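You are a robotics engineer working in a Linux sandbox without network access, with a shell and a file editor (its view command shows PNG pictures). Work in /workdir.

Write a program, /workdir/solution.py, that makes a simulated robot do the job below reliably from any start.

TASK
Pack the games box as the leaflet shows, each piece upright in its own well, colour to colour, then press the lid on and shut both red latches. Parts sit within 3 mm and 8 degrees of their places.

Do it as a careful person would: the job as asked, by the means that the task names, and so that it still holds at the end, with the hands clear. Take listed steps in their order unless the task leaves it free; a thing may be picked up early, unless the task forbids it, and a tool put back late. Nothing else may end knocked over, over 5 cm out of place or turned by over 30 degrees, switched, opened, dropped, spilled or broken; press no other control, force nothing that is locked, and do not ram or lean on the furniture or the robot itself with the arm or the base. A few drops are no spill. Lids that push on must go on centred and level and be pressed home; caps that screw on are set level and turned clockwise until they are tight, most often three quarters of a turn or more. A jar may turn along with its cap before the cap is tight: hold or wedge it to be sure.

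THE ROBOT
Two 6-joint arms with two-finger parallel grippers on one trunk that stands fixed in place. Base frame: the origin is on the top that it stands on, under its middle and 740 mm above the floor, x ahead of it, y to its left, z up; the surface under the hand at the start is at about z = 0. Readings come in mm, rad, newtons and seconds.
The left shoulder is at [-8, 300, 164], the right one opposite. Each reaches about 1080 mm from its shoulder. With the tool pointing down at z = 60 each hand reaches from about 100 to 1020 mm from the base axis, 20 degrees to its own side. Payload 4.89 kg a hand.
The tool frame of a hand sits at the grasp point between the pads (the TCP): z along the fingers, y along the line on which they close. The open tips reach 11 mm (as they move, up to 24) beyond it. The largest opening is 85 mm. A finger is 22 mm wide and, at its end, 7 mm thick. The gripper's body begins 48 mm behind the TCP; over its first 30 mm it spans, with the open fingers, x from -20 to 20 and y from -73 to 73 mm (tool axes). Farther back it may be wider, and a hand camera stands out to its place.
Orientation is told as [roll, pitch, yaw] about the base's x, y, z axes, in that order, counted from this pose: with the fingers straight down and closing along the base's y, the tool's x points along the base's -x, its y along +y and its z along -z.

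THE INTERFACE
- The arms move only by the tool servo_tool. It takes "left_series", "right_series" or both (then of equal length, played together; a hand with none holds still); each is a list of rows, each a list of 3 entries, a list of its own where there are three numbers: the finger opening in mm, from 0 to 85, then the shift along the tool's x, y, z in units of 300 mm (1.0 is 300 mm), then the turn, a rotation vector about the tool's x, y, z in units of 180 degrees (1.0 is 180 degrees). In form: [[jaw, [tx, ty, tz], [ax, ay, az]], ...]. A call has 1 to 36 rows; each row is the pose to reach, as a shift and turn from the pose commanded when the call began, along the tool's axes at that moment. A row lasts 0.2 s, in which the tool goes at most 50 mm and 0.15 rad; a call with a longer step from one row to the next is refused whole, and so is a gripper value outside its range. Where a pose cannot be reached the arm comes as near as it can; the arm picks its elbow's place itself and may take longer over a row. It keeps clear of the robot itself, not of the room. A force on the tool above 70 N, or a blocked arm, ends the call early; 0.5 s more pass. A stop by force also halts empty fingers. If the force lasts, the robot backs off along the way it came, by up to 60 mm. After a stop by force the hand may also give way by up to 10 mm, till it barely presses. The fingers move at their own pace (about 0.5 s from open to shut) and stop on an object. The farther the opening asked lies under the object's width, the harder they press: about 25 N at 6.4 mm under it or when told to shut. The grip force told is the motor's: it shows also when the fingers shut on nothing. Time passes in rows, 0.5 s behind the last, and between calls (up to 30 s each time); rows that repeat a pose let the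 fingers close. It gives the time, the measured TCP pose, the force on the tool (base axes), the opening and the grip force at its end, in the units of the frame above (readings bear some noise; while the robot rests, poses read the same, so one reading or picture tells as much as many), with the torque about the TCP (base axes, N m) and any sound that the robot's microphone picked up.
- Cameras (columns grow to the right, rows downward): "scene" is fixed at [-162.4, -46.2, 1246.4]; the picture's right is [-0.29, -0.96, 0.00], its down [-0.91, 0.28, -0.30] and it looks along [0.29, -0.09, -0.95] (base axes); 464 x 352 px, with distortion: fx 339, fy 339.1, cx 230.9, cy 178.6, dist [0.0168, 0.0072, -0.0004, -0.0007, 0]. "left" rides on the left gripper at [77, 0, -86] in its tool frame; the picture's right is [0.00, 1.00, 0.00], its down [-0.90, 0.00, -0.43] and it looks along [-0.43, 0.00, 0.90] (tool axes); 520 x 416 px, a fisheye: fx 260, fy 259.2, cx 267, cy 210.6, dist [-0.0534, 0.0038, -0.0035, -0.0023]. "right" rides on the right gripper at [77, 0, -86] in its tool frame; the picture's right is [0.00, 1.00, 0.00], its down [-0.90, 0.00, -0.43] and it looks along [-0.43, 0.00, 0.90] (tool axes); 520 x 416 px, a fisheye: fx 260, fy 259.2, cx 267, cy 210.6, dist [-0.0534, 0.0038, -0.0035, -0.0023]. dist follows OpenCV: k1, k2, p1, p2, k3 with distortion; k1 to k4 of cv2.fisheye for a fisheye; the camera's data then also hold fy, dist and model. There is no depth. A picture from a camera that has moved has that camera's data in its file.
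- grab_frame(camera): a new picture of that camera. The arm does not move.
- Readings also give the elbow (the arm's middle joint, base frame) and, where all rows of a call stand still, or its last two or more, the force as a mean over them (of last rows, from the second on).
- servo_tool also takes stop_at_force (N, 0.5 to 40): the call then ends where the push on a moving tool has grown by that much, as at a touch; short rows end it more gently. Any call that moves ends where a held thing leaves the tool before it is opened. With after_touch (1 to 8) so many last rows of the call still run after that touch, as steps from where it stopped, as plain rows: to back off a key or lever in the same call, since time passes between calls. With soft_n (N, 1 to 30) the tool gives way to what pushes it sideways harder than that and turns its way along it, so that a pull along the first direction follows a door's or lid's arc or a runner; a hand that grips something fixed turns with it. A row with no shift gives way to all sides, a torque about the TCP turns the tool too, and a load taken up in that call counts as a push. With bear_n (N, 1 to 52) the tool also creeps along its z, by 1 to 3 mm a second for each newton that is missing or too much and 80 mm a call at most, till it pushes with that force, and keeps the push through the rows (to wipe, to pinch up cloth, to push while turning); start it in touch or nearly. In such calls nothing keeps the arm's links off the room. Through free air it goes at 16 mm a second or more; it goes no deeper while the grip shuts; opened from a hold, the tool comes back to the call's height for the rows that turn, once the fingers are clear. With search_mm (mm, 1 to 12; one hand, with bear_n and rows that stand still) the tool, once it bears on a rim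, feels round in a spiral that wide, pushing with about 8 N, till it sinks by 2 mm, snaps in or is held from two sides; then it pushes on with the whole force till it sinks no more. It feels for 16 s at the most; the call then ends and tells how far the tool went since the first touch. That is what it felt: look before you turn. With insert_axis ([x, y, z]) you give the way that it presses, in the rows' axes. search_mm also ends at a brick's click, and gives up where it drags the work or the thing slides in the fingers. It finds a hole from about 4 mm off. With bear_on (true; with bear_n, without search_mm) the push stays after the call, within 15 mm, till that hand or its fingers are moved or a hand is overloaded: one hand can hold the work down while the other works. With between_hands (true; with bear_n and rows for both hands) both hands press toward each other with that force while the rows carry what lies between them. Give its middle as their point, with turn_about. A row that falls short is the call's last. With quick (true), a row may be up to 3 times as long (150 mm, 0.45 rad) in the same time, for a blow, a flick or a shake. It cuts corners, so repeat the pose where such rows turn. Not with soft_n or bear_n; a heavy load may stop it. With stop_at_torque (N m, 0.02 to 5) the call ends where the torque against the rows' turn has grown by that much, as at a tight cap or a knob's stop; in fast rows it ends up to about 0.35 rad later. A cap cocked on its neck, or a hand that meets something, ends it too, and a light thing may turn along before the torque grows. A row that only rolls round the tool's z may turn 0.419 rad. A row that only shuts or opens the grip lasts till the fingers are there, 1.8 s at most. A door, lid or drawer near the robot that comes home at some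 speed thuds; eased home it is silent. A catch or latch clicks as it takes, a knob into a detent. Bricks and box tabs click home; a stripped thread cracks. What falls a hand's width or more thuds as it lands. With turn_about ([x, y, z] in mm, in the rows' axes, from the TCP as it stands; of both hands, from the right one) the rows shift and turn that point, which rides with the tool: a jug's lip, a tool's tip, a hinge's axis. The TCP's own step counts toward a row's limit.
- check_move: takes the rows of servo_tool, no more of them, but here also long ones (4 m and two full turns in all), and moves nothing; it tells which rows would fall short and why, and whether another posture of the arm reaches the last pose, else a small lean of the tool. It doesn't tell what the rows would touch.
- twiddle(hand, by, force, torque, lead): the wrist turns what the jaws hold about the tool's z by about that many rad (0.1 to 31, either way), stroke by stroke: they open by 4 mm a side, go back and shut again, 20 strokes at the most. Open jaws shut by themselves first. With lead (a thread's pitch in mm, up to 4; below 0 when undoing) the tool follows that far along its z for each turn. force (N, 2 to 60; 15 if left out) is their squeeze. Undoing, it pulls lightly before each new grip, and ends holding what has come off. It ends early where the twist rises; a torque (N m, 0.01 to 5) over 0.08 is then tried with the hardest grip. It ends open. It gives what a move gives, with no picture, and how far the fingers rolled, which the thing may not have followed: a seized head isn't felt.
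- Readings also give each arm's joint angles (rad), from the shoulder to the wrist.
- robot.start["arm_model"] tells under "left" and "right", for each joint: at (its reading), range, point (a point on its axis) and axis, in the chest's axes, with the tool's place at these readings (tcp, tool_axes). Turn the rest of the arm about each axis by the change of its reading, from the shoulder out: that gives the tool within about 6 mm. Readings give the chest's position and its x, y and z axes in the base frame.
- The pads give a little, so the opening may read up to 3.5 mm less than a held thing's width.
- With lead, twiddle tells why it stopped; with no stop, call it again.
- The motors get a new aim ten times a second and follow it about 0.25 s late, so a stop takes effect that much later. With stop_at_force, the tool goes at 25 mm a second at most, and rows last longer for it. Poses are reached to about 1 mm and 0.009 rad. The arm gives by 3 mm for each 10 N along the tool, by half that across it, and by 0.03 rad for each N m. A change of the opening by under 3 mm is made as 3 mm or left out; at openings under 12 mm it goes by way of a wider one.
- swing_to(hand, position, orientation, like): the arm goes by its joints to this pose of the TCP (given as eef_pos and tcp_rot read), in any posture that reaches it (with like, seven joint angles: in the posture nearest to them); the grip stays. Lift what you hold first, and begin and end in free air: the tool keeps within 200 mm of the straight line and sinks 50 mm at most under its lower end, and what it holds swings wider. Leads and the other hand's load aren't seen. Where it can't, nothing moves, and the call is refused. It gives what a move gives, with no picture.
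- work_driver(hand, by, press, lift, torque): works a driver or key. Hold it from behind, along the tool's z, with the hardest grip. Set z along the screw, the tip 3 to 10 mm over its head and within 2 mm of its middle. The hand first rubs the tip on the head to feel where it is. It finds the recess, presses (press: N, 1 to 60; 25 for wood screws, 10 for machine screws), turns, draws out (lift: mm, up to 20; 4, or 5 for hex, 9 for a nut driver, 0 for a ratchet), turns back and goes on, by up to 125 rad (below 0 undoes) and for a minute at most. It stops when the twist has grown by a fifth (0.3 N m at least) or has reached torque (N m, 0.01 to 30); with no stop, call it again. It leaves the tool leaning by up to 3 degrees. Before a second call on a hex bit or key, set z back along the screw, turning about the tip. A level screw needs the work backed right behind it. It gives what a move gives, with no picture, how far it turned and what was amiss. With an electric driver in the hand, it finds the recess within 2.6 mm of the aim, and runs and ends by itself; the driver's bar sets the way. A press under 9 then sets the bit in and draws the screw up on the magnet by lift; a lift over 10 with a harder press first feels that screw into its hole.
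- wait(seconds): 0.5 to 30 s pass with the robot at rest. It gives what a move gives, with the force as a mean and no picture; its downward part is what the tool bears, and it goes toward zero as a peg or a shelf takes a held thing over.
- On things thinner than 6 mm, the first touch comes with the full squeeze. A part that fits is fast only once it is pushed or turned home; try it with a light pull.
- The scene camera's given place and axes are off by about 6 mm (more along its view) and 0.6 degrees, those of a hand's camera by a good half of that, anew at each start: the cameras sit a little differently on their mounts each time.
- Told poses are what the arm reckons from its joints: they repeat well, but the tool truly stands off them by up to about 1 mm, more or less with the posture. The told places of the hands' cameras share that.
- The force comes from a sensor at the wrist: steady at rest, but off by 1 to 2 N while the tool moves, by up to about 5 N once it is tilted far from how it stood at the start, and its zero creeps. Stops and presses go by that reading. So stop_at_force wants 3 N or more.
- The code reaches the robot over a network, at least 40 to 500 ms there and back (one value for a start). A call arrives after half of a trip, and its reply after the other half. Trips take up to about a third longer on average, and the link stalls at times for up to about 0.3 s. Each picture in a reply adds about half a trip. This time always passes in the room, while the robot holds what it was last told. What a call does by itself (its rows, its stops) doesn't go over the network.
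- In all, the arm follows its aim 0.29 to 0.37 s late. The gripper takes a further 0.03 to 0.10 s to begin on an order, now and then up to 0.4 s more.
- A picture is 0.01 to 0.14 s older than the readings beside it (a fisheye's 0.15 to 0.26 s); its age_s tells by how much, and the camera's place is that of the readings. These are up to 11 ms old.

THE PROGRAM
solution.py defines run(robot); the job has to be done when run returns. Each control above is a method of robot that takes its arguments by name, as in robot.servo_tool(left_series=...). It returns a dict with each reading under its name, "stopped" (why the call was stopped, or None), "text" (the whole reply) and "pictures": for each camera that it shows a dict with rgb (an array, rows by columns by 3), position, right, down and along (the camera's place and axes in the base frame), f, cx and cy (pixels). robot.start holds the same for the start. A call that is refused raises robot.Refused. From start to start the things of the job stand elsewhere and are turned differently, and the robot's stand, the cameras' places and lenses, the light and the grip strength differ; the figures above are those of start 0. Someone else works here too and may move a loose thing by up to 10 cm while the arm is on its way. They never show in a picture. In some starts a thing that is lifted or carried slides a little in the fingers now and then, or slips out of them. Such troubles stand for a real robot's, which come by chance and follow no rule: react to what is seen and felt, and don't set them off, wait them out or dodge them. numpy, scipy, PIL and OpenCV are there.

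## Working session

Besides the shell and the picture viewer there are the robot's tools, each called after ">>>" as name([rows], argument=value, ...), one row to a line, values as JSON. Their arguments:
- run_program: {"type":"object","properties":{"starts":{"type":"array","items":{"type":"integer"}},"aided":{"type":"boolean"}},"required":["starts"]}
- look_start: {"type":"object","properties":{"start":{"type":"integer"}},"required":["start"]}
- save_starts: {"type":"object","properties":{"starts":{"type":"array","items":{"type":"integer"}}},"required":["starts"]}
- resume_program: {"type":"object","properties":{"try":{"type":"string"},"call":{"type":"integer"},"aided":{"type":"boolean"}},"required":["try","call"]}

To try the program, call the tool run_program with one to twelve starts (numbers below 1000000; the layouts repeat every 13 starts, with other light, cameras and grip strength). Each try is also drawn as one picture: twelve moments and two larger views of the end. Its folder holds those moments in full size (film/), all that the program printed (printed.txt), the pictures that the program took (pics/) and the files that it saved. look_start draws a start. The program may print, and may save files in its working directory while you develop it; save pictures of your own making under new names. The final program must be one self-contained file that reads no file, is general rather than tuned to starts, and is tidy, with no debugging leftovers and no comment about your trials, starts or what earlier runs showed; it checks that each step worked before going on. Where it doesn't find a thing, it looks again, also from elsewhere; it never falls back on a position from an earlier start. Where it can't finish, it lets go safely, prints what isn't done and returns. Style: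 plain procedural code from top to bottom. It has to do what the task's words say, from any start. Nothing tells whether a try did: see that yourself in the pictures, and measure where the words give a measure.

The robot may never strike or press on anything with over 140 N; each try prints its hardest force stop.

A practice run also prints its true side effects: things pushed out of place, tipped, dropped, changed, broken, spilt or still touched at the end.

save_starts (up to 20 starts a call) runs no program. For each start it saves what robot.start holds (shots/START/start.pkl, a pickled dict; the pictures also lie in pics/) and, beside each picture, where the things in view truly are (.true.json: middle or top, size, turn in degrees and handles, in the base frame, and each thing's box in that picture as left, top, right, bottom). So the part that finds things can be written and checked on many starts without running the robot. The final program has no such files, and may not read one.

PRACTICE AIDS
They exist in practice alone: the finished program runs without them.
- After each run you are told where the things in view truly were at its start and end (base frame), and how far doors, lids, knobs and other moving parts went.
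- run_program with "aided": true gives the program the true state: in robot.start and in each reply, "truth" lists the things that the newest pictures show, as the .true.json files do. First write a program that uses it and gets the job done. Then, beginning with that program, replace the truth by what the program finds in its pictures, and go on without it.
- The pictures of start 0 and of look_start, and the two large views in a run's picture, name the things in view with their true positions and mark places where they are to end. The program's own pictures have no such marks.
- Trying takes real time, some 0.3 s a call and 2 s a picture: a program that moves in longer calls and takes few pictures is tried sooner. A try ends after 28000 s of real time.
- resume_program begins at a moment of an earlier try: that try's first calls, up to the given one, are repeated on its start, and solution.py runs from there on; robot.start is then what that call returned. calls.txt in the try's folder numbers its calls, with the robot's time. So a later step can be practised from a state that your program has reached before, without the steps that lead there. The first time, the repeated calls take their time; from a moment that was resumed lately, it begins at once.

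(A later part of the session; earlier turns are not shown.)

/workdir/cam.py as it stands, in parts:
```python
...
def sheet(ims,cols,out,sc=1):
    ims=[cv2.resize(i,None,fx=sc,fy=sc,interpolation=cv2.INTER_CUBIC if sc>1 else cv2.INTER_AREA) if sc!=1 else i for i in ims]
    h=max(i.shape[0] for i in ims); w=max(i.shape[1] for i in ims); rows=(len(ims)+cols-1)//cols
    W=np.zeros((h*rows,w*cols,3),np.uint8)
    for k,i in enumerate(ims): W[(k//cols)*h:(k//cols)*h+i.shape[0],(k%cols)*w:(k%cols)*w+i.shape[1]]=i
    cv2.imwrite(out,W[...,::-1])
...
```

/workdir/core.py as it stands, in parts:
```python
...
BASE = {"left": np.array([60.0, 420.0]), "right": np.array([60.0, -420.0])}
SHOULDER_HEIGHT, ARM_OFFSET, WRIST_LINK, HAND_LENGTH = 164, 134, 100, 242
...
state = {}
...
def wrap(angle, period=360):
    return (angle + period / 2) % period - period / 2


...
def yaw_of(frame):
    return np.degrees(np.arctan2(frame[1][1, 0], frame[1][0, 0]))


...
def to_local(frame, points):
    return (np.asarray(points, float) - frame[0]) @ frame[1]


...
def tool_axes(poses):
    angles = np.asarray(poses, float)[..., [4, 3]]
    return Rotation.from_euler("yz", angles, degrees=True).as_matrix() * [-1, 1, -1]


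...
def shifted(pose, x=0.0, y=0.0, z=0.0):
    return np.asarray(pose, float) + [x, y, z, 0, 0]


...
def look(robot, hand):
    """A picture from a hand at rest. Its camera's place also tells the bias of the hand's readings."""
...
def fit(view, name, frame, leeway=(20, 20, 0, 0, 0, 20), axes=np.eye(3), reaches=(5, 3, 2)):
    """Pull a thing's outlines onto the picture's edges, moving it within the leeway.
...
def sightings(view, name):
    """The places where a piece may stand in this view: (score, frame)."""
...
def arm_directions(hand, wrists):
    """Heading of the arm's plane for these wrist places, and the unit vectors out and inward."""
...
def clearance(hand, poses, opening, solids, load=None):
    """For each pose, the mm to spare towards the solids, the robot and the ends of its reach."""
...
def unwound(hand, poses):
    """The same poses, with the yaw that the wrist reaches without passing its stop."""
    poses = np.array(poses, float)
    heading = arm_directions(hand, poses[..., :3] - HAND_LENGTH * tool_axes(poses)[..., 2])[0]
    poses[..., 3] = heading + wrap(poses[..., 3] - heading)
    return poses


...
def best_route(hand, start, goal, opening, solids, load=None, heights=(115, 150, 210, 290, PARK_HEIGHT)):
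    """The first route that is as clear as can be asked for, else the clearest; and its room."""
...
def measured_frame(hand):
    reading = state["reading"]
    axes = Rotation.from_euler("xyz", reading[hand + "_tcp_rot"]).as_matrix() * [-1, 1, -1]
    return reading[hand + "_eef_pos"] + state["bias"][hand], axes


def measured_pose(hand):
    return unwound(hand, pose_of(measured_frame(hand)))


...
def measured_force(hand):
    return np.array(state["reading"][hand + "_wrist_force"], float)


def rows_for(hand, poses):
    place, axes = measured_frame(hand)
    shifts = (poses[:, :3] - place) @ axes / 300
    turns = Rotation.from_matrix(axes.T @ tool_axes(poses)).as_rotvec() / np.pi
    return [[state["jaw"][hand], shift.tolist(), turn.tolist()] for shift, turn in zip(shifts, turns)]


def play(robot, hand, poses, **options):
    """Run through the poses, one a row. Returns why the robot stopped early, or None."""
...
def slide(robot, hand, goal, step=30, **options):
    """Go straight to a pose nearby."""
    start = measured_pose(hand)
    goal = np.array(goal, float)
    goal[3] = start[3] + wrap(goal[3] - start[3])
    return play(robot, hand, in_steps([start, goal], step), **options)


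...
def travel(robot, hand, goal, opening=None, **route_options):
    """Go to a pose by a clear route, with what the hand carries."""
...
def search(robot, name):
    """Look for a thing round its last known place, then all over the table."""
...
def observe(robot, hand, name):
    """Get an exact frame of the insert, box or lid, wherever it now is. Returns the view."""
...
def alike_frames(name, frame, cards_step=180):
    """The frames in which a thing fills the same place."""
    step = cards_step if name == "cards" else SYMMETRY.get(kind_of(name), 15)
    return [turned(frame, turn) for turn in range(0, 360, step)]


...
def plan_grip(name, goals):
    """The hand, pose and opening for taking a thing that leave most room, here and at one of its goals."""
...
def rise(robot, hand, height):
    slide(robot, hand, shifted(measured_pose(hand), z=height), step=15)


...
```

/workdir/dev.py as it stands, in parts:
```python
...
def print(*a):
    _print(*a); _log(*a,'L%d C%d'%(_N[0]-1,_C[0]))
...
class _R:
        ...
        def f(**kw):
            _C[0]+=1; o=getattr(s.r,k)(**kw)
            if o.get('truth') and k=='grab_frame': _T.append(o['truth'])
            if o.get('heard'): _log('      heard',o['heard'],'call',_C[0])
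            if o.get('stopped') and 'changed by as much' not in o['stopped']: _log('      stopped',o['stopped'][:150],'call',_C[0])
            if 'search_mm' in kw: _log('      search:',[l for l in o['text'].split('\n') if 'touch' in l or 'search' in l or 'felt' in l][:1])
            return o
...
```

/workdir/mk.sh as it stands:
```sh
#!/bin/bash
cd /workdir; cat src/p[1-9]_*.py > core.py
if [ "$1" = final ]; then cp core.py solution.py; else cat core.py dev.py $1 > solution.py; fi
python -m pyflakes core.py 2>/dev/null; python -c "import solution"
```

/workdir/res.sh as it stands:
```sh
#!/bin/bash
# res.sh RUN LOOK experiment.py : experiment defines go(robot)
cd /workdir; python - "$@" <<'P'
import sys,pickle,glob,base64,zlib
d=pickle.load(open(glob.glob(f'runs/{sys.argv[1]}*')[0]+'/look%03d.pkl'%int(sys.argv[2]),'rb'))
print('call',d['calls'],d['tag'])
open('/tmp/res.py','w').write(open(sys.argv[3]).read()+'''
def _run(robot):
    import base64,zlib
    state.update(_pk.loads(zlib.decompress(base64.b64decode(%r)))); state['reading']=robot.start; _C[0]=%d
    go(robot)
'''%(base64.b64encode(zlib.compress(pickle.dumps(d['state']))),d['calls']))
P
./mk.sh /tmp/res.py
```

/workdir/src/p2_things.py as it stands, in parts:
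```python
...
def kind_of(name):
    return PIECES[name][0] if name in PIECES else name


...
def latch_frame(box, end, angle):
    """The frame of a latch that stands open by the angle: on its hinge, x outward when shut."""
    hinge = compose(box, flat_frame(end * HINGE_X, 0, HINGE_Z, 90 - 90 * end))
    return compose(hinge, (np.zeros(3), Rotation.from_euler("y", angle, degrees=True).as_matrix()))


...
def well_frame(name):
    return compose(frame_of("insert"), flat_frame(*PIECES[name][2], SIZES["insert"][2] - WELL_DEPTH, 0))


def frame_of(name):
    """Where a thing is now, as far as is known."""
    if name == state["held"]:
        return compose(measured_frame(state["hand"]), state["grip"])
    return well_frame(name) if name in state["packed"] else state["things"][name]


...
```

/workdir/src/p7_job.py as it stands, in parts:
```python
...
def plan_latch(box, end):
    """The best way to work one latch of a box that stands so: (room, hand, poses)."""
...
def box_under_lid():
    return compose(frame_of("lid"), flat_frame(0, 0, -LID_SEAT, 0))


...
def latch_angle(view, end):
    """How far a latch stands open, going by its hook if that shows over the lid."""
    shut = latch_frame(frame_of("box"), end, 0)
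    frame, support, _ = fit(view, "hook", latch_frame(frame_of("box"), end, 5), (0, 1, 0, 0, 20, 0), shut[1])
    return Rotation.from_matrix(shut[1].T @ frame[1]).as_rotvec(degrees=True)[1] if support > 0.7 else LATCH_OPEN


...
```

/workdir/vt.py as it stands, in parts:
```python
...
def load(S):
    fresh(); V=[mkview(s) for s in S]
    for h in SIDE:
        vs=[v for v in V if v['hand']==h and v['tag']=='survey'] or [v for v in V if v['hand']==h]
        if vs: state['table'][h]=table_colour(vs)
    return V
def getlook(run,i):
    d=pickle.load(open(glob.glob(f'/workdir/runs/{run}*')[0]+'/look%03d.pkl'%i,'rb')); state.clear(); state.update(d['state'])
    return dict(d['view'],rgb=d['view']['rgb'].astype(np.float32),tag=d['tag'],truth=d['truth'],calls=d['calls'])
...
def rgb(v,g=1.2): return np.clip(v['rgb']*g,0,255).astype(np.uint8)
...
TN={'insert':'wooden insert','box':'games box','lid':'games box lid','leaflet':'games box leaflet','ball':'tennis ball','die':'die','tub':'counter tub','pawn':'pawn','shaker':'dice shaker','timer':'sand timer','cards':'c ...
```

```bash
cd /workdir && cat > t13.py <<'E'
from vt import *
ims=[]
for r,i in (('025_start14',21),('025_start14',22),('025_start21',13),('025_start21',17),('025_start21',20),('025_start15',38)):
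    v=getlook(r,i); ims.append(rgb(v)); print(r,i,v['tag'],measured_pose(v['hand']),state['jaw'][v['hand']],state['mount'][v['hand']])
    if '14' in r: print(frame_of('second die')[0],yaw_of(frame_of('second die')),[(s,f[0],yaw_of(f)) for s,f in sightings(v,'second die')],plan_grip('second die',alike_frames('second die',well_frame('second die'))))
sheet(ims,3,'v/a.png')
E
python t13.py; sed -n '86,106p' runs/025_start14/calls.txt | tr '\n' ';'
```

```text
025_start14 21 take<g [  81.65 -302.02   83.45  -71.42  -11.92] 37.0 [ 0.29 -3.64 10.94  0.    0.   -0.01]
[  81.25 -301.52    0.  ] 18.58693692915832 [(np.float64(0.6651134705275632), array([  88.87, -295.37,    0.  ]), np.float64(23.359406915063012)), (np.float64(0.021602423654662237), array([-101.84, -292.18,    0.  ]), np.float64(37.228674970982325))] ('left', array([  77.75, -291.1 ,   36.87,  -71.41,    0.  ]), np.float64(37.0))
025_start14 22 take<g [  89.05 -294.67   81.67  -66.58   -0.11] 37.0 [ 0.29 -3.64 10.94  0.    0.   -0.01]
[  88.87 -295.37    0.  ] 23.359406915063012 [(np.float64(0.7702783063838357), array([  88.92, -295.53,    0.  ]), np.float64(24.21982934040864)), (0.0, array([-101.22, -254.39,    0.  ]), np.float64(40.0))] ('left', array([  88.87, -295.37,   36.87,  -66.64,    0.  ]), np.float64(37.0))
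025_start21 13 look_over<observe [318.53  24.83 180.09  89.9   -0.17] 60.0 [ 1.91 -0.71  3.28 -0.   -0.    0.01]
025_start21 17 search<g [ 252.44 -157.26  219.56   -8.54    0.11] 37.0 [ 1.91 -0.71  3.28 -0.   -0.    0.01]
025_start21 20 take<g [133.27 -29.26  81.56 181.29  -0.  ] 37.0 [ 1.91 -0.71  3.28 -0.   -0.    0.01]
025_start15 38 take<g [  25.59 -172.67   86.06  -74.89    0.23] 29.0 [ 3.54 -0.29 -5.14  0.    0.   -0.01]
86 191.4 s grab_frame;87 195.7 s servo_tool;88 196.7 s wait;89 196.8 s grab_frame;90 204.3 s servo_tool;91 205.8 s wait;92 206.9 s servo_tool;93 208.4 s servo_tool;94 209.5 s wait;95 209.5 s grab_frame;96 213.1 s servo_tool;97 214.2 s wait;98 214.2 s grab_frame;99 217.3 s servo_tool;100 218.6 s servo_tool;101 219.6 s servo_tool;102 220.5 s servo_tool;103 221.3 s servo_tool;104 222.2 s servo_tool;105 223.8 s servo_tool;106 225.1 s servo_tool;
```

View /workdir/v/a.png

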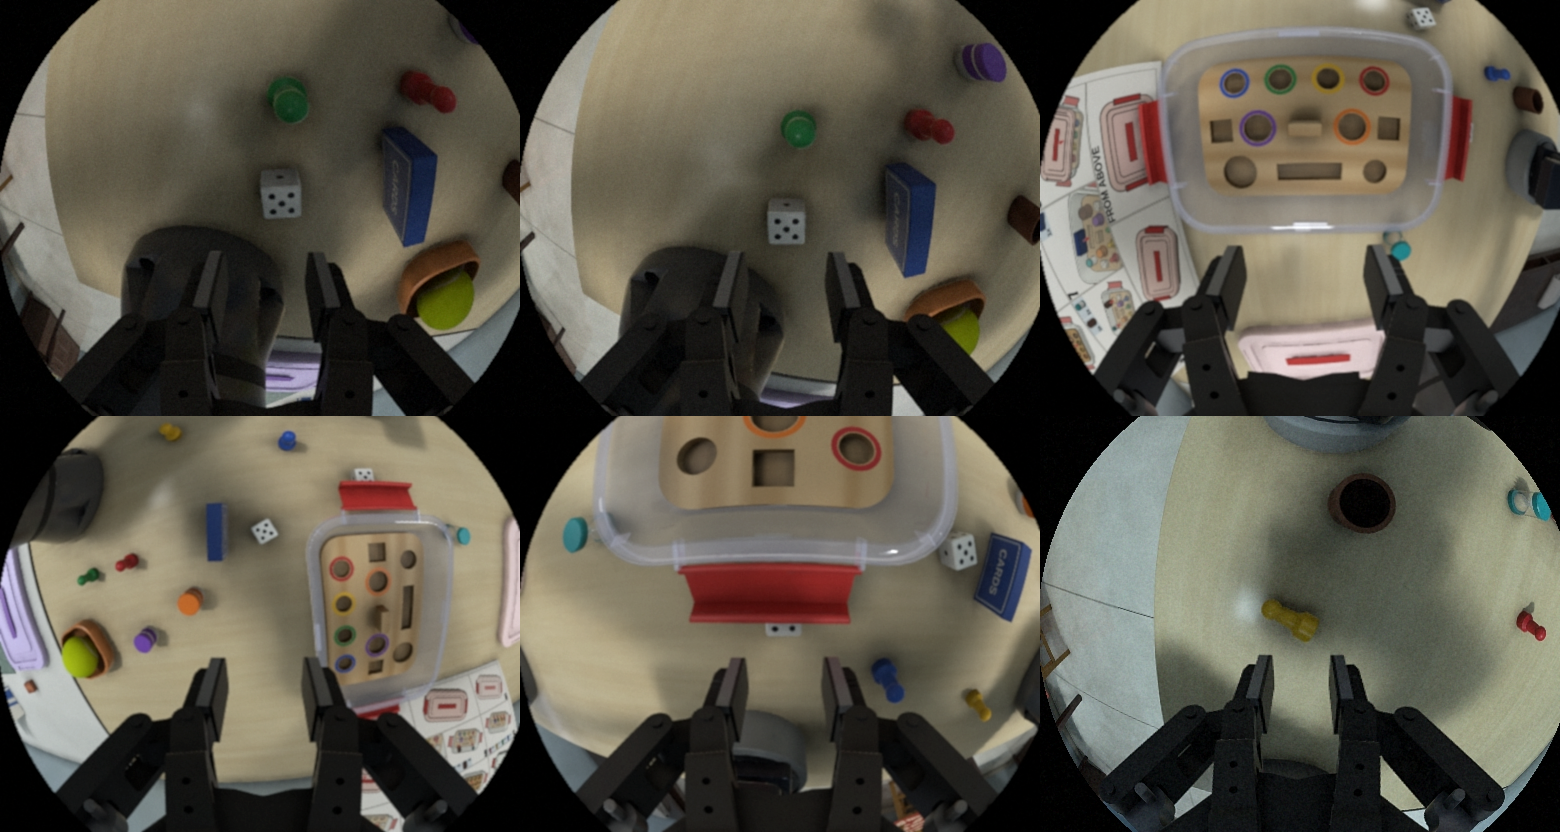

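```bash
cd /workdir && cat > e19.py <<'E'
def go(robot):
    hand='left'
    pose=np.array([88.9,-295.4,36.9,-66.6,0])
    r=robot.check_move(left_series=rows_for(hand,np.array([shifted(pose,z=z) for z in (40,30,20,10,0)])))
    print({k:v for k,v in r.items() if k not in('pictures','truth','text')},r['text'][:1200])
    print(clearance(hand,np.array([shifted(pose,z=z) for z in (40,30,20,10,0)]),37,[]))
    print(slide(robot,hand,pose,step=5,stop_at_force=5),measured_pose(hand),state['reading']['text'][:500])
    print(state['reading']['right_joint angles'],state['reading']['left_joint angles'])
E
./res.sh 025_start14 22 e19.py
```

```text
call 98 take<g
```

>>> resume_program(try="025_start14", call=98)

```text
start 14: the program ran to its end; ended at 216 s after 2 calls; force stops 0; side effects: none; picture: runs/026_start14/film.png
truly, at the start (base frame, mm): games box middle [225.0, 89.0, 29.0], turned 9.0 degrees; wooden insert middle [533.0, -212.0, 19.0], turned -177.0 degrees; pawn middle [140.0, -202.0, 20.0], turned -179.0 degrees; pawn middle [451.0, -35.0, 20.0], turned 92.0 degrees; pawn middle [72.0, -239.0, 20.0], turned -100.0 degrees; pawn middle [339.0, -105.0, 20.0], turned 18.0 degrees; die middle [89.0, -295.0, 11.0], turned -67.0 degrees; counter tub middle [429.0, 24.0, 17.0], turned -95.0 degrees; die middle [234.0, -136.0, 11.0], turned -82.0 degrees; counter tub middle [159.0, -134.0, 17.0], turned 87.0 degrees; sand timer middle [389.0, 279.0, 21.0], turned -170.0 degrees; card pack middle [157.0, -259.0, 21.0], turned -57.0 degrees; dice shaker middle [295.0, -203.0, 20.0], turned 99.0 degrees; games box lid middle [312.0, 436.0, 10.0], turned -177.0 degrees; games box leaflet middle [586.0, 175.0, 133.0], turned -90.0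 degrees; games box right latch middle [375.0, 113.0, 32.0], turned to 118.1 degrees (shut 0.0, open 120.0)
truly, at the end (base frame, mm): games box middle [225.0, 89.0, 29.0], turned 9.0 degrees; wooden insert middle [225.0, 89.0, 23.0], turned 9.0 degrees; pawn middle [140.0, -202.0, 20.0], turned -179.0 degrees; pawn middle [451.0, -35.0, 20.0], turned 92.0 degrees; pawn middle [72.0, -239.0, 20.0], turned -100.0 degrees; pawn middle [339.0, -105.0, 20.0], turned 18.0 degrees; die middle [89.0, -295.0, 11.0], turned -67.0 degrees; counter tub middle [429.0, 24.0, 17.0], turned -95.0 degrees; die middle [143.0, 77.0, 19.0], turned 9.0 degrees; counter tub middle [159.0, -134.0, 17.0], turned 87.0 degrees; sand timer middle [389.0, 279.0, 21.0], turned -170.0 degrees; card pack middle [157.0, -259.0, 21.0], turned -57.0 degrees; dice shaker middle [295.0, -203.0, 20.0], turned 99.0 degrees; games box lid middle [312.0, 436.0, 10.0], turned -177.0 degrees; tennis ball middle [284.0, -339.0, 38.0], turned 124.0 degrees; ball dish middle [284.0, -339.0, 15.0], turned -56.0 degrees
truly, parts that move: games box right latch turns from 0 (shut) to 120 (open) degrees: 118.1 at the start, 118.1 to 118.2 on the way, 118.2 at the end; games box left latch turns from 0 (shut) to 120 (open) degrees: 118.1 at the start, 118.1 to 118.2 on the way, 118.2 at the end
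{'stopped': None, 'left hand would fall short': 'row 2, 3, 4, 5 (row 2: the arm would meet the other arm; short by 11.0 mm and 0.0 rad; no clear posture reaches the last pose from here; it does with the tool turned by [-0.244, -0.105, 0.0] rad about the base axes)'} left hand would fall short: row 2, 3, 4, 5 (row 2: the arm would meet the other arm; short by 11.0 mm and 0.0 rad; no clear posture reaches the last pose from here; it does with the tool turned by [-0.244, -0.105, 0.0] rad about the base axes)
[9.9 9.9 9.9 9.9 9.9]
None [  89.2 -295.    73.6  -66.6    0.1] clock: 215.6
left_eef_pos: [89.5, -294.5, 73.5]
left_tcp_rot: [0.007, 0.002, -1.162]
left_wrist_force: [0.2, 0.8, 0.3]
left_ft_torque: [-0.13, 0.03, 0.01]
left_width: 37.3
left_gripper_force: 0.1
left_joint angles: [1.344, 0.653, 0.0, 1.412, 2.063, 1.578, 0.182]
left_elbow: [110.8, 167.1, 502.0]
left hand out of reach, approached as far as the arm can: row 3 (row 3: the arm would meet the other arm; short by 6.0 mm and 0.0 rad)
right_eef_pos: [-236.9, -745.3, 360.2]
right_tcp_rot: [0.0, 0.0, -2.
[-2.62, -0.171, 0.0, 1.691, 1.52, 1.571, -0.002] [1.344, 0.653, 0.0, 1.412, 2.063, 1.578, 0.182]
cpu 0 looks 0 calls 100
```

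```bash
cd /workdir && cat > e20.py <<'E'
def go(robot):
    hand='left'; rng=np.random.default_rng(0); out=[]
    travel(robot,hand,np.array([380,-50,210,-40,0.]))
    start=measured_pose(hand)
    for zone,(c,r0,r1,n) in enumerate([(BASE['right'],90,230,350),((0,0),50,200,350),(BASE['left'],110,330,300)]):
        k=0
        while k<n:
            a=rng.uniform(-np.pi,np.pi); xy=np.array(c)+rng.uniform(r0,r1)*np.array([np.cos(a),np.sin(a)])
            if xy[0]<-60 or xy[1]<-480 or xy[1]>520: continue
            pose=unwound(hand,np.array([*xy,40,rng.uniform(-180,180),rng.choice([0,0,12,22,-12])]))
            cl=clearance(hand,pose,37,[])[0]
            if not -25<cl<45: continue
            k+=1
            route,room=best_route(hand,start,shifted(pose,z=110),37,[])
            rows=np.vstack([route[2::3],[shifted(pose,z=z) for z in (110,70,45,20,0)]])[-36:]
            try: r=robot.check_move(left_series=rows_for(hand,rows))
            except robot.Refused as e: r={'text':'REF '+str(e)}
            out.append((zone,rows,r['text']))
    _pk.dump((out,state['reading']['right_joint angles']),open('cm.pkl','wb'))
E
./res.sh 025_start14 22 e20.py
```

```text
call 98 take<g
```

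>>> resume_program(try="025_start14", call=98)

```text
start 14: the program ran to its end; ended at 298 s after 1001 calls; force stops 0; side effects: none; picture: runs/027_start14/film.png
truly, at the start (base frame, mm): games box middle [225.0, 89.0, 29.0], turned 9.0 degrees; wooden insert middle [533.0, -212.0, 19.0], turned -177.0 degrees; pawn middle [140.0, -202.0, 20.0], turned -179.0 degrees; pawn middle [451.0, -35.0, 20.0], turned 92.0 degrees; pawn middle [72.0, -239.0, 20.0], turned -100.0 degrees; pawn middle [339.0, -105.0, 20.0], turned 18.0 degrees; die middle [89.0, -295.0, 11.0], turned -67.0 degrees; counter tub middle [429.0, 24.0, 17.0], turned -95.0 degrees; die middle [234.0, -136.0, 11.0], turned -82.0 degrees; counter tub middle [159.0, -134.0, 17.0], turned 87.0 degrees; sand timer middle [389.0, 279.0, 21.0], turned -170.0 degrees; card pack middle [157.0, -259.0, 21.0], turned -57.0 degrees; dice shaker middle [295.0, -203.0, 20.0], turned 99.0 degrees; games box lid middle [312.0, 436.0, 10.0], turned -177.0 degrees; games box leaflet middle [586.0, 175.0, 133.0], turned -90.0 degrees; games box right latch middle [375.0, 113.0, 32.0], turned to 118.1 degrees (shut 0.0, open 120.0)
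truly, at the end (base frame, mm): games box middle [225.0, 89.0, 29.0], turned 9.0 degrees; wooden insert middle [225.0, 89.0, 23.0], turned 9.0 degrees; pawn middle [140.0, -202.0, 20.0], turned -179.0 degrees; pawn middle [451.0, -35.0, 20.0], turned 92.0 degrees; pawn middle [72.0, -239.0, 20.0], turned -100.0 degrees; pawn middle [339.0, -105.0, 20.0], turned 18.0 degrees; die middle [89.0, -295.0, 11.0], turned -67.0 degrees; counter tub middle [429.0, 24.0, 17.0], turned -95.0 degrees; die middle [143.0, 77.0, 19.0], turned 9.0 degrees; counter tub middle [159.0, -134.0, 17.0], turned 87.0 degrees; sand timer middle [389.0, 279.0, 21.0], turned -170.0 degrees; card pack middle [157.0, -259.0, 21.0], turned -57.0 degrees; dice shaker middle [295.0, -203.0, 20.0], turned 99.0 degrees; games box lid middle [312.0, 436.0, 10.0], turned -177.0 degrees; games box right latch middle [375.0, 113.0, 32.0], turned to 118.2 degrees (shut 0.0, open 120.0); games box leaflet middle [586.0, 175.0, 133.0], turned -90.0 degrees
truly, parts that move: games box right latch turns from 0 (shut) to 120 (open) degrees: 118.1 at the start, 118.1 to 118.2 on the way, 118.2 at the end
cpu 27 looks 0 calls 1099
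```

```bash
cd /workdir && cat > t15.py <<'E'
from vt import *
import re,collections
out,ja=pickle.load(open('runs/027_start14/cm.pkl','rb'))
C=collections.Counter(); S=[]
for z,rows,t in out:
    m=re.search(r'fall short: row ([\d, ]+)\(row (\d+): ([^;)]*)',t)
    if not m: why='ok' if not t.startswith('REF') else t[:60]; k=len(rows)
    else: why=m.group(3); k=int(m.group(2))-1
    cl=clearance('left',rows[:k+1],37,[])
    C[z,why,'route' if k<len(rows)-5 else '', 'model ok' if cl.min()>1.5 else 'model no']+=1
    S.append((z,rows,k,why))
if __name__=='__main__':
  for k in sorted(C): print(k,C[k])
  print(out[0][2],out[5][2])
E
python t15.py
```

```text
(0, 'joint 3 at its end (1 is at the shoulder', '', 'model no') 3
(0, 'joint 3 at its end (1 is at the shoulder', 'route', 'model no') 3
(0, 'joint 6 at its end (1 is at the shoulder', 'route', 'model no') 3
(0, 'joint 6 at its end (1 is at the shoulder', 'route', 'model ok') 18
(0, 'ok', '', 'model no') 45
(0, 'ok', '', 'model ok') 141
(0, 'the arm would meet the other arm', '', 'model no') 78
(0, 'the arm would meet the other arm', '', 'model ok') 10
(0, 'the arm would meet the other arm', 'route', 'model no') 26
(0, 'the arm would meet the other arm', 'route', 'model ok') 1
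(0, "the arm would meet the robot's body", '', 'model no') 9
(0, "the arm would meet the robot's body", '', 'model ok') 13
(1, 'joint 6 at its end (1 is at the shoulder', 'route', 'model no') 9
(1, 'joint 6 at its end (1 is at the shoulder', 'route', 'model ok') 17
(1, 'ok', '', 'model no') 71
(1, 'ok', '', 'model ok') 167
(1, "the arm would meet the robot's body", '', 'model no') 58
(1, "the arm would meet the robot's body", 'route', 'model no') 25
(1, "the arm would meet the robot's body", 'route', 'model ok') 3
(2, 'joint 6 at its end (1 is at the shoulder', 'route', 'model no') 3
(2, 'joint 6 at its end (1 is at the shoulder', 'route', 'model ok') 27
(2, 'ok', '', 'model no') 14
(2, 'ok', '', 'model ok') 151
(2, "the arm would meet the robot's body", '', 'model no') 61
(2, "the arm would meet the robot's body", '', 'model ok') 27
(2, "the arm would meet the robot's body", 'route', 'model no') 14
(2, "the arm would meet the robot's body", 'route', 'model ok') 3
left hand would fall short: row 10, 11 (row 10: the arm would meet the other arm; short by 23.0 mm and 0.0 rad; no clear posture reaches the last pose from here; it does with the tool turned by [-0.262, -0.07, 0.0] rad about the base axes) every row is in reach
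```

```bash
cd /workdir && cat > t16.py <<'E'
from t15 import *
print(ja)
print('j6',sorted(round(abs(r[k,3]+40)) for z,r,k,w in S if 'joint 6' in w)[:12])
for z,r,k,w in S:
    if w=='ok' or 'joint 6' in w: continue
    if clearance('left',r[:k+1],37,[]).min()>1.5:
        p=r[k]; ax=tool_axes(p); wr=p[:3]-HAND_LENGTH*ax[:,2]; h,out_,inw=arm_directions('left',wr)
        c=np.array([*BASE['right' if z==0 else 'left'],0]) if z!=1 else np.zeros(3)
        link=np.cross(inw,ax[:,2]); link/=np.linalg.norm(link); j=wr-100*link
        print(z,w[19:24],'z%.0f lean%.0f roll%.0f cl%.0f'%(p[2],p[4],wrap(p[3]-h),clearance('left',p,37,[])[0]),'tcp %.0f wr %.0f span %.0f'%(np.linalg.norm((p[:3]-c)[:2]),np.linalg.norm((wr-c)[:2]),np.linalg.norm(j-134*inw-[60,420,164])),p[:2].round(),end=' | ')
E
python t16.py
```

```text
[-2.62, -0.171, 0.0, 1.691, 1.52, 1.571, -0.003]
j6 [180, 180, 180, 181, 181, 182, 182, 183, 183, 183, 183, 183]
0 the o z60 lean0 roll-92 cl10 tcp 128 wr 128 span 650 [ 143. -323.] | 0 the o z85 lean-12 roll92 cl4 tcp 203 wr 153 span 711 [ 252. -352.] | 0 the r z85 lean-12 roll41 cl2 tcp 115 wr 151 span 599 [  64. -305.] | 0 the r z85 lean-12 roll6 cl5 tcp 124 wr 157 span 651 [ -52. -367.] | 0 the r z40 lean0 roll-19 cl12 tcp 149 wr 149 span 682 [ 193. -352.] | 0 the o z60 lean0 roll63 cl13 tcp 131 wr 131 span 679 [ -51. -349.] | 0 the r z40 lean0 roll-90 cl17 tcp 142 wr 142 span 617 [ 127. -295.] | 0 the o z85 lean0 roll53 cl11 tcp 129 wr 129 span 661 [ -30. -327.] | 0 the o z110 lean-12 roll-108 cl10 tcp 108 wr 155 span 717 [ 157. -371.] | 0 the r z40 lean0 roll-136 cl3 tcp 147 wr 147 span 628 [ 149. -303.] | 0 the r z85 lean-12 roll-66 cl7 tcp 111 wr 154 span 609 [  85. -312.] | 0 the o z85 lean0 roll9 cl7 tcp 125 wr 125 span 631 [  21. -301.] | 0 the o z290 lean21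 roll-150 cl8 tcp 85 wr 152 span 737 [ -25. -415.] | 0 the r z40 lean0 roll104 cl8 tcp 151 wr 151 span 612 [ -16. -289.] | 0 the r z40 lean0 roll-80 cl4 tcp 144 wr 144 span 595 [  60. -276.] | 0 the r z40 lean-12 roll-3 cl15 tcp 149 wr 170 span 616 [ 185. -340.] | 0 the o z85 lean-12 roll40 cl5 tcp 103 wr 151 span 668 [ -31. -371.] | 0 the r z40 lean0 roll70 cl4 tcp 130 wr 130 span 627 [  -1. -305.] | 0 the r z40 lean0 roll-93 cl13 tcp 145 wr 145 span 608 [ 117. -287.] | 0 the o z110 lean22 roll-143 cl11 tcp 164 wr 119 span 674 [ 222. -394.] | 0 the o z150 lean-12 roll-153 cl8 tcp 155 wr 138 span 666 [ 104. -271.] | 0 the o z60 lean12 roll86 cl2 tcp 159 wr 209 span 701 [ 211. -372.] | 0 the r z85 lean-12 roll43 cl16 tcp 112 wr 162 span 643 [ -23. -345.] | 0 the r z85 lean-12 roll23 cl7 tcp 105 wr 152 span 637 [ -18. -351.] | 1 the r z211 lean11 roll139 cl3 tcp 92 wr 127 span 320 [-35.  85.] | 1 the r z360 lean0 roll113 cl11 tcp 87 wr 87 span 581 [-58. -65.] | 1 the r z181 lean0 roll-151 cl11 tcp 93 wr 93 span 329 [12. 92.] | 2 the r z110 lean12 roll60 cl20 tcp 223 wr 209 span 203 [280. 453.] | 2 the r z85 lean22 roll-47 cl6 tcp 141 wr 229 span 194 [192. 371.] | 2 the r z150 lean-12 roll-169 cl12 tcp 175 wr 200 span 248 [167. 282.] | 2 the r z110 lean12 roll-60 cl11 tcp 161 wr 207 span 202 [212. 473.] | 2 the r z60 lean12 roll-22 cl2 tcp 185 wr 233 span 178 [234. 480.] | 2 the r z110 lean12 roll-73 cl16 tcp 164 wr 204 span 197 [220. 459.] | 2 the r z150 lean12 roll-70 cl9 tcp 157 wr 200 span 235 [ 19. 269.] | 2 the r z60 lean22 roll-7 cl11 tcp 181 wr 261 span 205 [ 83. 240.] | 2 the r z181 lean-12 roll-163 cl25 tcp 189 wr 213 span 282 [-18. 248.] | 2 the r z110 lean-12 roll134 cl24 tcp 162 wr 212 span 208 [185. 316.] | 2 the r z110 lean-12 roll-115 cl22 tcp 228 wr 210 span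 202 [247. 290.] | 2 the r z85 lean12 roll-65 cl27 tcp 172 wr 215 span 180 [-50. 288.] | 2 the r z110 lean12 roll-61 cl20 tcp 167 wr 213 span 204 [113. 261.] | 2 the r z85 lean0 roll16 cl10 tcp 221 wr 221 span 180 [170. 229.] | 2 the r z110 lean-12 roll103 cl12 tcp 162 wr 201 span 194 [136. 277.] | 2 the r z85 lean-12 roll-149 cl24 tcp 200 wr 212 span 187 [114. 227.] | 2 the r z211 lean-12 roll161 cl25 tcp 168 wr 213 span 311 [174. 297.] | 2 the r z150 lean-12 roll-133 cl10 tcp 206 wr 201 span 242 [264. 385.] | 2 the r z110 lean-12 roll-130 cl23 tcp 216 wr 211 span 206 [275. 440.] | 2 the r z110 lean12 roll45 cl12 tcp 215 wr 215 span 209 [ 15. 210.] | 2 the r z60 lean0 roll-20 cl7 tcp 224 wr 224 span 159 [-37. 219.] | 2 the r z60 lean22 roll-10 cl9 tcp 177 wr 258 span 203 [209. 324.] | 2 the r z150 lean12 roll71 cl5 tcp 222 wr 196 span 234 [278. 463.] | 2 the r z110 lean22 roll69 cl20 tcp 257 wr 214 span 197 [ 37. 165.] | 2 the r z110 lean0 roll107 cl12 tcp 200 wr 200 span 194 [250. 359.] | 2 the r z85 lean0 roll-68 cl16 tcp 204 wr 204 span 172 [243. 330.] | 2 the r z60 lean0 roll25 cl5 tcp 221 wr 221 span 157 [214. 261.] | 2 the r z110 lean22 roll59 cl6 tcp 240 wr 208 span 200 [299. 392.] | 2 the r z150 lean-12 roll-116 cl3 tcp 216 wr 196 span 236 [110. 209.] | 2 the r z110 lean12 roll71 cl16 tcp 229 wr 205 span 197 [245. 286.] | 
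```

```bash
cd /workdir && cat > t16.py <<'E'
from t15 import *
P=[];Y=[];W=[]
for z,r,k,w in S:
    if 'joint 6' in w or 'joint 3' in w: continue
    for i in range(max(len(r)-5,0),k): P.append(r[i]);Y.append(0);W.append((z,'ok'))
    if w!='ok': P.append(r[k]);Y.append(1);W.append((z,w[19:24]))
P=np.array(P);Y=np.array(Y);Z=np.array([w[0] for w in W]);WH=np.array([w[1] for w in W])
cl=clearance('left',P,37,[])
ax=tool_axes(P)
def seg(c,b0,b1,z0,z1):
    pts=P[:,None,:3]-np.linspace(b0,b1,12)[None,:,None]*ax[:,None,:,2]
    return np.hypot(np.linalg.norm(pts[...,:2]-c,axis=2),np.maximum(np.maximum(pts[...,2]-z1,z0-pts[...,2]),0)).min(1)
if __name__=='__main__':
  for zone,c,wh in ((0,BASE['right'],'the r'),(0,BASE['right'],'the o'),(2,BASE['left'],'the r')):
    m=(Z==zone)&(((Y==0))|((WH==wh)&(cl>1.5))); res=[]
    for b0 in (0,30,60,90,120,160,200,242):
      for b1 in (120,160,200,242,290):
        if b1<b0: continue
        for z1 in (40,70,100,130,164,200,240,300,400,600):
            d=seg(c,b0,b1,0,z1); R=d[m&(Y==1)].max(); res.append((int((d[m&(Y==0)&(cl>1.5)]<R).sum()),b0,b1,z1,round(R)))
    print(zone,wh,(m&(Y==1)).sum(),(m&(Y==0)&(cl>1.5)).sum(),sorted(res)[:6])
E
python t16.py
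```

```text
0 the r 13 802 [(33, 60, 120, 40, 167), (33, 60, 160, 40, 167), (33, 60, 200, 40, 167), (33, 60, 242, 40, 167), (33, 60, 290, 40, 167), (36, 30, 120, 40, 154)]
0 the o 12 802 [(306, 0, 242, 300, 159), (309, 0, 290, 300, 159), (317, 0, 242, 400, 159), (317, 0, 242, 600, 159), (326, 0, 290, 400, 159), (327, 0, 290, 600, 159)]
2 the r 30 994 [(156, 120, 200, 300, 224), (156, 120, 200, 400, 224), (156, 120, 200, 600, 224), (158, 120, 242, 300, 224), (158, 120, 290, 300, 224), (160, 120, 200, 240, 225)]
```

```bash
cd /workdir && grep -A3 "take yellow" runs/025_start15/log.txt | cut -c1-130; for s in 19 20; do echo == $s; grep -B1 -A7 "take lid" runs/025_start$s/log.txt | cut -c1-130 | head -14; done; grep -B4 -A3 "first die does not" runs/025_start20/log.txt | cut -c1-130; echo == 16; grep -A22 "take lid" runs/025_start16/log.txt | cut -c1-130 | head -24; echo == 18;  grep -A32 "take lid" runs/025_start18/log.txt | cut -c1-130; grep -h -E "lower|search:" runs/025_*/log.txt | awk '{print $3}' | sort -n | uniq -c | tr '\n' ';'
```

```text
  428 take yellow pawn left [  75.6 -186.9   41.8 -179.8  -12.2] w14.0 dx8.9 L35 C192
  429       stopped stopped in row 4 (left hand): the held thing left the tool; the commanded pose is now the measured one call 19
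  431 Setback: the left hand did not arrive: stopped in row 4 (left hand): the held thing left the tool; the commanded pose is now
  447 search yellow pawn (25.8,-172.4,0.0,0.0) L37
== 19
  553 mount_from [ 6.1 -1.  -0.8] [-0.16, 0.24, 0.48] q0.83
  570 take lid left [282.4 408.   35.5   0.6   8.3] w26.8 dx-4.4 L52 C323
  586 lower 13.8 at [303.7 180.4  81.  179.5   8. ] miss [ 0.1 -0.2] L53
  586 Setback: the lid does not go down onto the box L53 C334
  597 lower 37.9 at [282.2 408.2  35.5   0.6   8. ] miss [0.6 0.6] L53
  612 search lid (277.1,406.0,0.0,1.0) L56
  619 search lid (277.3,406.4,0.0,0.9) L58
  625 search lid (276.8,406.3,0.0,1.0) L60
  631 search lid (277.1,410.5,0.0,-0.5) L62
== 20
  620 mount_from [ 1.3  1.8 -9.3] [0.03, 0.26, -0.08] q0.93
  637 take lid left [317.5 461.2  34.6  -3.4  -0.3] w26.9 dx0.4 L55 C344
  637       stopped stopped in row 2 (left hand): the held thing left the tool; the commanded pose is now the measured one call 34
  643 Setback: the lid is no longer held properly L56 C348
  647 Setback: no room to take the lid L56 C351
  650 Setback: no room to take the lid L56 C353
  652 Setback: no room to take the lid L56 C355
  655 Not done: the lid, pressing the lid home, the latches, sliding the box back L56 C357
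  655 cpu 62 looks 57 calls 357 L56 C357
  130 lower -0.0 at [304.3 221.2  45.9  -9.9  -0. ] miss [0.1 0.3] L12
  155 take first die right [ 211.9 -102.6   36.6 -108.6   -0.1] w22.1 dx0.0 L14 C69
  172 lower 4.9 at [385.4 207.3  44.6  -9.8   0. ] miss [-0.6 -0.3] L15
  172       search: ['the right tool went since the first touch: [-0.3, 0.7, 0.0]']
  189 Setback: the first die does not go into its well L15 C81
  202 lower 5.0 at [ 212.1 -102.8   36.6 -108.7    0. ] miss [0.4 0.2] L15
  216 take first die right [ 212.6 -102.4   36.8 -109.2   -0.1] w22.1 dx-0.1 L16 C95
  230 lower -0.5 at [384.  207.1  44.8  -9.9   0. ] miss [0.2 0.1] L17
== 16
  640 take lid left [311.9 349.2  34.4   0.    0.3] w26.9 dx14.6 L60 C342
  648       heard snap call 348
  652 lower -0.2 at [250.2  31.   79.8 -92.    0.5] miss [-0.1 -0.3] L61
  663 press_lid C353
  668 latch_angle -1 118.0 L62 C356
  668 latch_angle 1 118.0 L62 C356
  691 snap_latch 1 C367
  696 latch_angle -1 118.0 L63 C370
  696 latch_angle 1 -2.8 L63 C370
  719 snap_latch -1 C382
  724 latch_angle -1 118.0 L64 C385
  724 latch_angle 1 -2.0 L64 C385
  748 snap_latch -1 C397
  753 latch_angle -1 118.0 L65 C400
  753 latch_angle 1 -2.0 L65 C400
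  774 snap_latch -1 C409
  779 latch_angle -1 118.0 L66 C412
  779 latch_angle 1 -1.9 L66 C412
  803 snap_latch -1 C424
  808 latch_angle -1 118.0 L67 C427
  808 latch_angle 1 -1.8 L67 C427
  829 snap_latch -1 C436
  834 latch_angle -1 118.0 L68 C439
== 18
  703 take lid left [320.2 464.   34.    0.4   0.3] w26.8 dx14.8 L57 C338
  712       heard snap call 344
  717 lower -0.0 at [262.3 144.1  79.3 -91.5   0.5] miss [-0.  0.] L58
  728 press_lid C349
  733 latch_angle -1 118.0 L59 C352
  733 latch_angle 1 118.0 L59 C352
  756 snap_latch 1 C361
  761 latch_angle -1 118.0 L60 C364
  761 latch_angle 1 118.0 L60 C364
  786 snap_latch 1 C376
  792 latch_angle -1 118.0 L61 C379
  792 latch_angle 1 118.0 L61 C379
  815 snap_latch 1 C389
  821 latch_angle -1 118.0 L62 C392
  821 latch_angle 1 -1.1 L62 C392
  856 snap_latch -1 C403
  861 latch_angle -1 -2.3 L63 C406
  861 latch_angle 1 -2.1 L63 C406
  861 The box is packed, its lid is on and both latches are shut. L63 C406
  861 cpu 54 looks 64 calls 406 L63 C406
      1 -2.3;      1 -1.0;      4 -0.8;      5 -0.7;     11 -0.6;     11 -0.5;     11 -0.4;      3 -0.3;      3 -0.2;      4 -0.1;      3 -0.0;      1 0.0;      7 ['the;      1 0.1;      1 0.2;      1 0.5;      2 1.0;      2 1.2;      1 1.4;      1 1.7;      1 4.9;      1 5.0;      2 7.7;      1 8.0;      1 8.7;      1 9.7;      1 9.9;      1 13.8;      1 37.9;
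```

```bash
cd /workdir && cat > e21.py <<'E'
def ang(robot,hand):
    v=look(robot,hand); return [(t['name'][10:12],[x for k,x in t.items() if 'to' in k or 'angle' in k or 'turn' in k or 'joint' in k]) for t in _T[-1] if 'latch' in t['name']]
def go(robot):
    view=observe(robot,'left','lid'); state['things']['box']=box_under_lid()
    print([t for t in _T[-1] if 'latch' in t['name']])
    end=max((latch_angle(view,e),e) for e in (-1,1))[1]
    room,hand,poses=plan_latch(frame_of('box'),end); hinge=latch_frame(frame_of('box'),end,0)
    print(room,hand,poses[0],hinge[0])
    travel(robot, hand, shifted(poses[0], z=70), opening=20)
    slide(robot, hand, poses[0], step=5, stop_at_force=6)
    for p in poses[1:]:
        s=play(robot,hand,[p],stop_at_force=8)
        print(to_local(hinge,measured_pose(hand)[:3])-[11,0,24],measured_force(hand),s,ang(robot,hand))
    slide(robot, hand, poses[-2]); print(ang(robot,hand))
    rise(robot, hand, 25); print(ang(robot,hand))
E
./res.sh 025_start16 63 e21.py
cat > t13.py <<'E'
from vt import *
ims=[]
for r,i in (('025_start20',15),('025_start20',17),('025_start19',53),('025_start19',54),('025_start16',61),('025_start20',56)):
    v=getlook(r,i); ims.append(rgb(v)); print(r,i,v['tag'],measured_pose(v['hand']),state['held'],[(t['centre'],t.get('yaw'),t.get('size')) for t in v['truth'] if t['name']==TN.get(kind_of(state['held'] or 'lid'))])
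sheet(ims,3,'v/a.png')
E
python t13.py
```

```text
call 370 look_over<observe
025_start20 15 grip_seen<pack_piece [385.49 207.7   99.69  -9.68  -0.52] first die [([385.0, 208.0, 69.0], 80.0, [22.0, 22.0, 22.0]), ([297.0, -213.0, 11.0], 96.0, [22.0, 22.0, 22.0])]
025_start20 17 grip_seen<pack_piece [386.08 207.08 100.58  -9.91  -0.  ] first die [([385.0, 207.0, 75.0], 80.0, [22.0, 22.0, 22.0]), ([297.0, -213.0, 11.0], 96.0, [22.0, 22.0, 22.0])]
025_start19 53 grip_seen<put_lid_on [ 303.65  180.21  111.09 -180.25    8.08] lid [([302.0, 180.0, 83.0], 0.0, [268.0, 192.0, 19.0])]
025_start19 54 look_over<observe [305.13 225.33 180.    89.67  -0.  ] None [([280.0, 409.0, 45.0], -180.0, [268.0, 192.0, 19.0])]
025_start16 61 grip_seen<put_lid_on [249.78  31.83 108.5  -92.07   0.11] lid [([251.0, 46.0, 84.0], 88.0, [268.0, 192.0, 19.0])]
025_start20 56 grip_seen<put_lid_on [305.32 221.09 110.09  -9.68   0.06] lid [([317.0, 460.0, 10.0], 176.0, [268.0, 192.0, 19.0])]
```

>>> resume_program(try="025_start16", call=370, aided=true)

```text
start 16: the program ran to its end; ended at 741 s after 50 calls; force stops 0; side effects: none; picture: runs/028_start16/film.png
truly, at the start (base frame, mm): games box middle [251.0, 45.0, 29.0], turned -92.0 degrees; wooden insert middle [517.0, -343.0, 19.0], turned -164.0 degrees; pawn middle [141.0, -142.0, 20.0], turned 140.0 degrees; pawn middle [202.0, -305.0, 20.0], turned 121.0 degrees; pawn middle [397.0, -71.0, 20.0], turned 19.0 degrees; pawn middle [-11.0, -267.0, 20.0], turned -51.0 degrees; die middle [365.0, -145.0, 11.0], turned -154.0 degrees; counter tub middle [28.0, -109.0, 17.0], turned 3.0 degrees; die middle [264.0, -389.0, 11.0], turned 4.0 degrees; counter tub middle [33.0, -182.0, 17.0], turned -155.0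 degrees; sand timer middle [242.0, -195.0, 21.0], turned -179.0 degrees; card pack middle [204.0, -400.0, 21.0], turned -84.0 degrees; dice shaker middle [292.0, -209.0, 20.0], turned 100.0 degrees; games box lid middle [298.0, 349.0, 10.0], turned 180.0 degrees; games box leaflet middle [571.0, 98.0, 133.0], turned -90.0 degrees; tennis ball middle [304.0, -488.0, 38.0], turned 62.0 degrees
truly, at the end (base frame, mm): games box lid middle [251.0, 45.0, 55.0], turned 88.0 degrees; games box left latch middle [256.0, 181.0, 55.0], turned to 8.3 degrees (shut 0.0, open 120.0); games box right latch middle [246.0, -90.0, 54.0], turned to -0.0 degrees (shut 0.0, open 120.0); games box leaflet middle [571.0, 98.0, 133.0], turned -90.0 degrees
truly, parts that move: games box right latch turns from 0 (shut) to 120 (open) degrees: 118 at the start, -0 to 118.6 on the way, -0 at the end; games box left latch turns from 0 (shut) to 120 (open) degrees: 118 at the start, 8.3 to 118.8 on the way, 8.3 at the end
[{'name': 'games box right latch', 'centre': [246.0, -87.0, 54.0], 'handles': [[246.0, -90.0, 62.0]], 'moves': 'turns', 'axis': [1.0, -0.04, 0.0], 'pivot': [246.0, -90.0, 38.0], 'now': -0.0, 'shut_open': [0.0, 120.0]}, {'name': 'games box left latch', 'centre': [257.0, 199.0, 32.0], 'handles': [[257.0, 205.0, 26.0]], 'moves': 'turns', 'axis': [-1.0, 0.04, 0.0], 'pivot': [257.0, 184.0, 38.0], 'now': 118.8, 'shut_open': [0.0, 120.0]}]
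22.905444170729083 left [258.1 232.5  30.   87.7   0. ] [256.2 184.5  38. ]
[ 30.6   0.3 -31.8] [ 0.2  0.  -0.9] None [('le', []), ('ri', [])]
[ 29.7   0.  -26.4] [ 0.7 -0.1 -1.3] None [('le', []), ('ri', [])]
[ 28.3  -0.3 -20.4] [ 0.  -0.2 -0.9] None [('le', []), ('ri', [])]
[ 26.6   0.6 -13.7] [ 0.6 -0.8 -0.3] None [('le', []), ('ri', [])]
[26.3 -0.3 -8.4] [ 0.4 -0.5 -1.4] None [('le', []), ('ri', [])]
[24.2  0.6 -2.5] [ 1.1  0.3 -1. ] None [('le', []), ('ri', [])]
[23.  -0.2  2.7] [ 0.3 -0.5 -1.8] None [('le', []), ('ri', [])]
[19.9  0.2  6.9] [ 0.5  1.  -0.5] None [('le', []), ('ri', [])]
[16.7 -0.3 10.9] [ 0.2 -0.4 -1. ] None [('le', []), ('ri', [])]
[13.   0.1 14.3] [ 0.4 -0.7 -0.9] None [('le', []), ('ri', [])]
[10.6  0.1 15.7] [ 0.1 -0.5 -1.2] None [('le', []), ('ri', [])]
[ 5.8 -0.3 18.5] [ 0.6 -0.7 -1.2] None [('le', []), ('ri', [])]
[ 2.8  0.  18.6] [ 0.9  1.  -0.4] None [('le', []), ('ri', [])]
[('le', []), ('ri', [])]
[('le', []), ('ri', [])]
cpu 0 looks 16 calls 420
```

View /workdir/v/a.png

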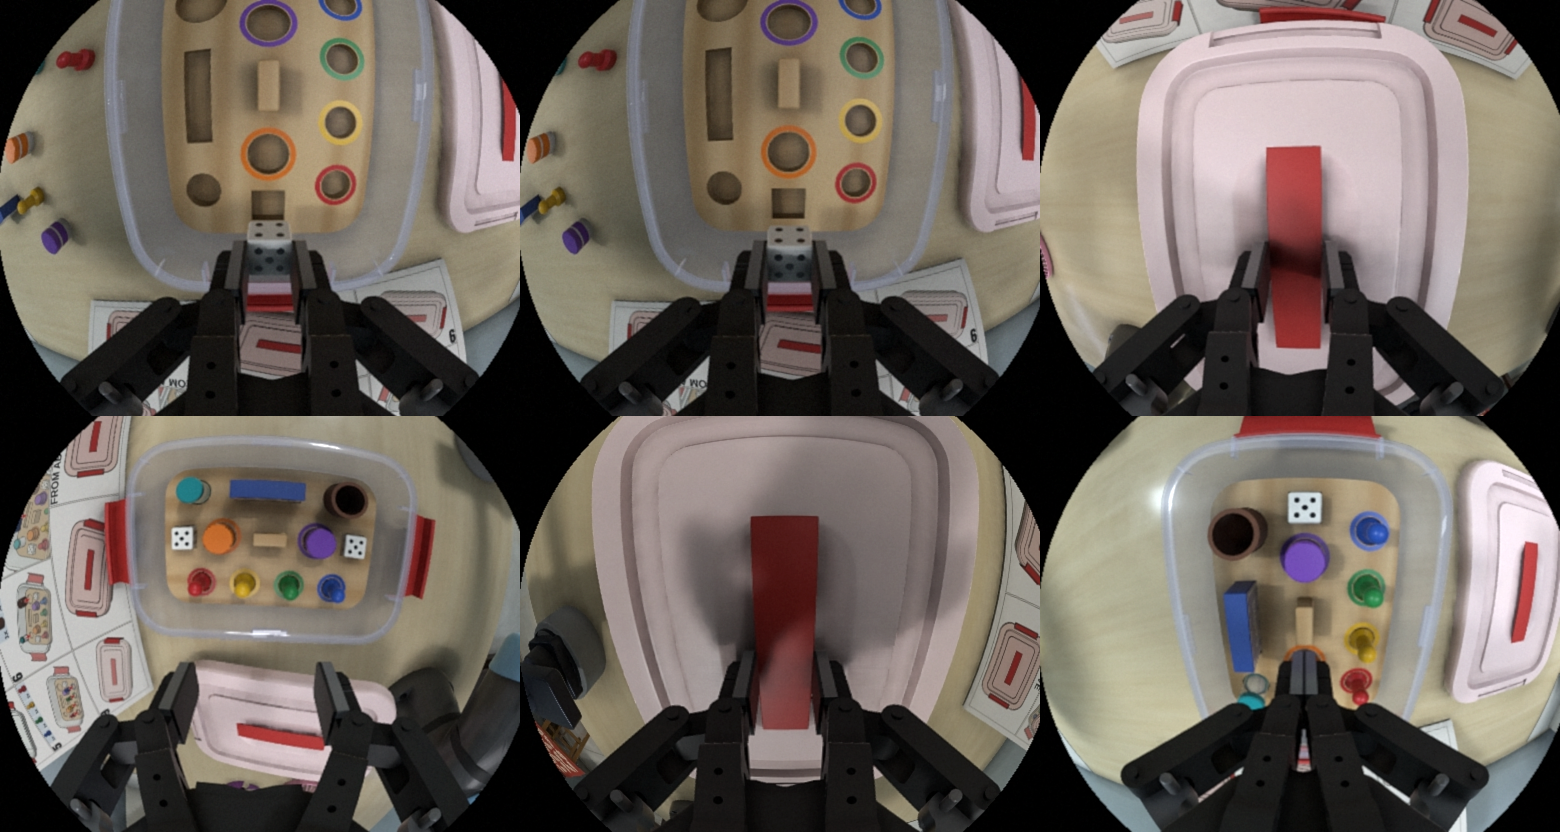

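```bash
cd /workdir && cat > t13.py <<'E'
from vt import *
ims=[]
for r,i in (('025_start19',53),('025_start16',61),('025_start18',58),('023',55)):
    v=getlook(r,i); tool=measured_frame(v['hand']); f0=frame_of('lid')
    for lw,re in (((10,2,3,1,5,2),(5,3,2)),((15,2,10,1,20,2),(16,10,5,3,2))):
        f,s,e=fit(v,'lid',f0,lw,tool[1],re); print(r,(f[0]-f0[0])@tool[1],Rotation.from_matrix(f[1]@f0[1].T).as_rotvec(degrees=True)@tool[1],round(s,2))
im=cv2.imread('runs/025_start19/film.png'); cv2.imwrite('v/a.png',im[400:,:])
E
python t13.py
```

```text
025_start19 [-0.71  0.65  1.48] [-0.91 -1.2   0.73] 0.25
025_start19 [-3.03  1.24  1.35] [-2.49 -9.57 -0.72] 0.81
025_start16 [ 0.5  -0.29 -0.04] [ 0.06 -0.5   0.23] 0.76
025_start16 [ 0.5  -0.29 -0.04] [ 0.06 -0.5   0.23] 0.76
025_start18 [ 0.42 -0.07 -0.21] [-0.18 -0.52 -0.15] 0.7
025_start18 [ 0.42 -0.07 -0.21] [-0.18 -0.53 -0.15] 0.7
023 [ 0.86  0.09 -0.19] [-0.02  0.18 -0.04] 0.77
023 [ 0.86  0.08 -0.19] [-0.03  0.18 -0.04] 0.77
```

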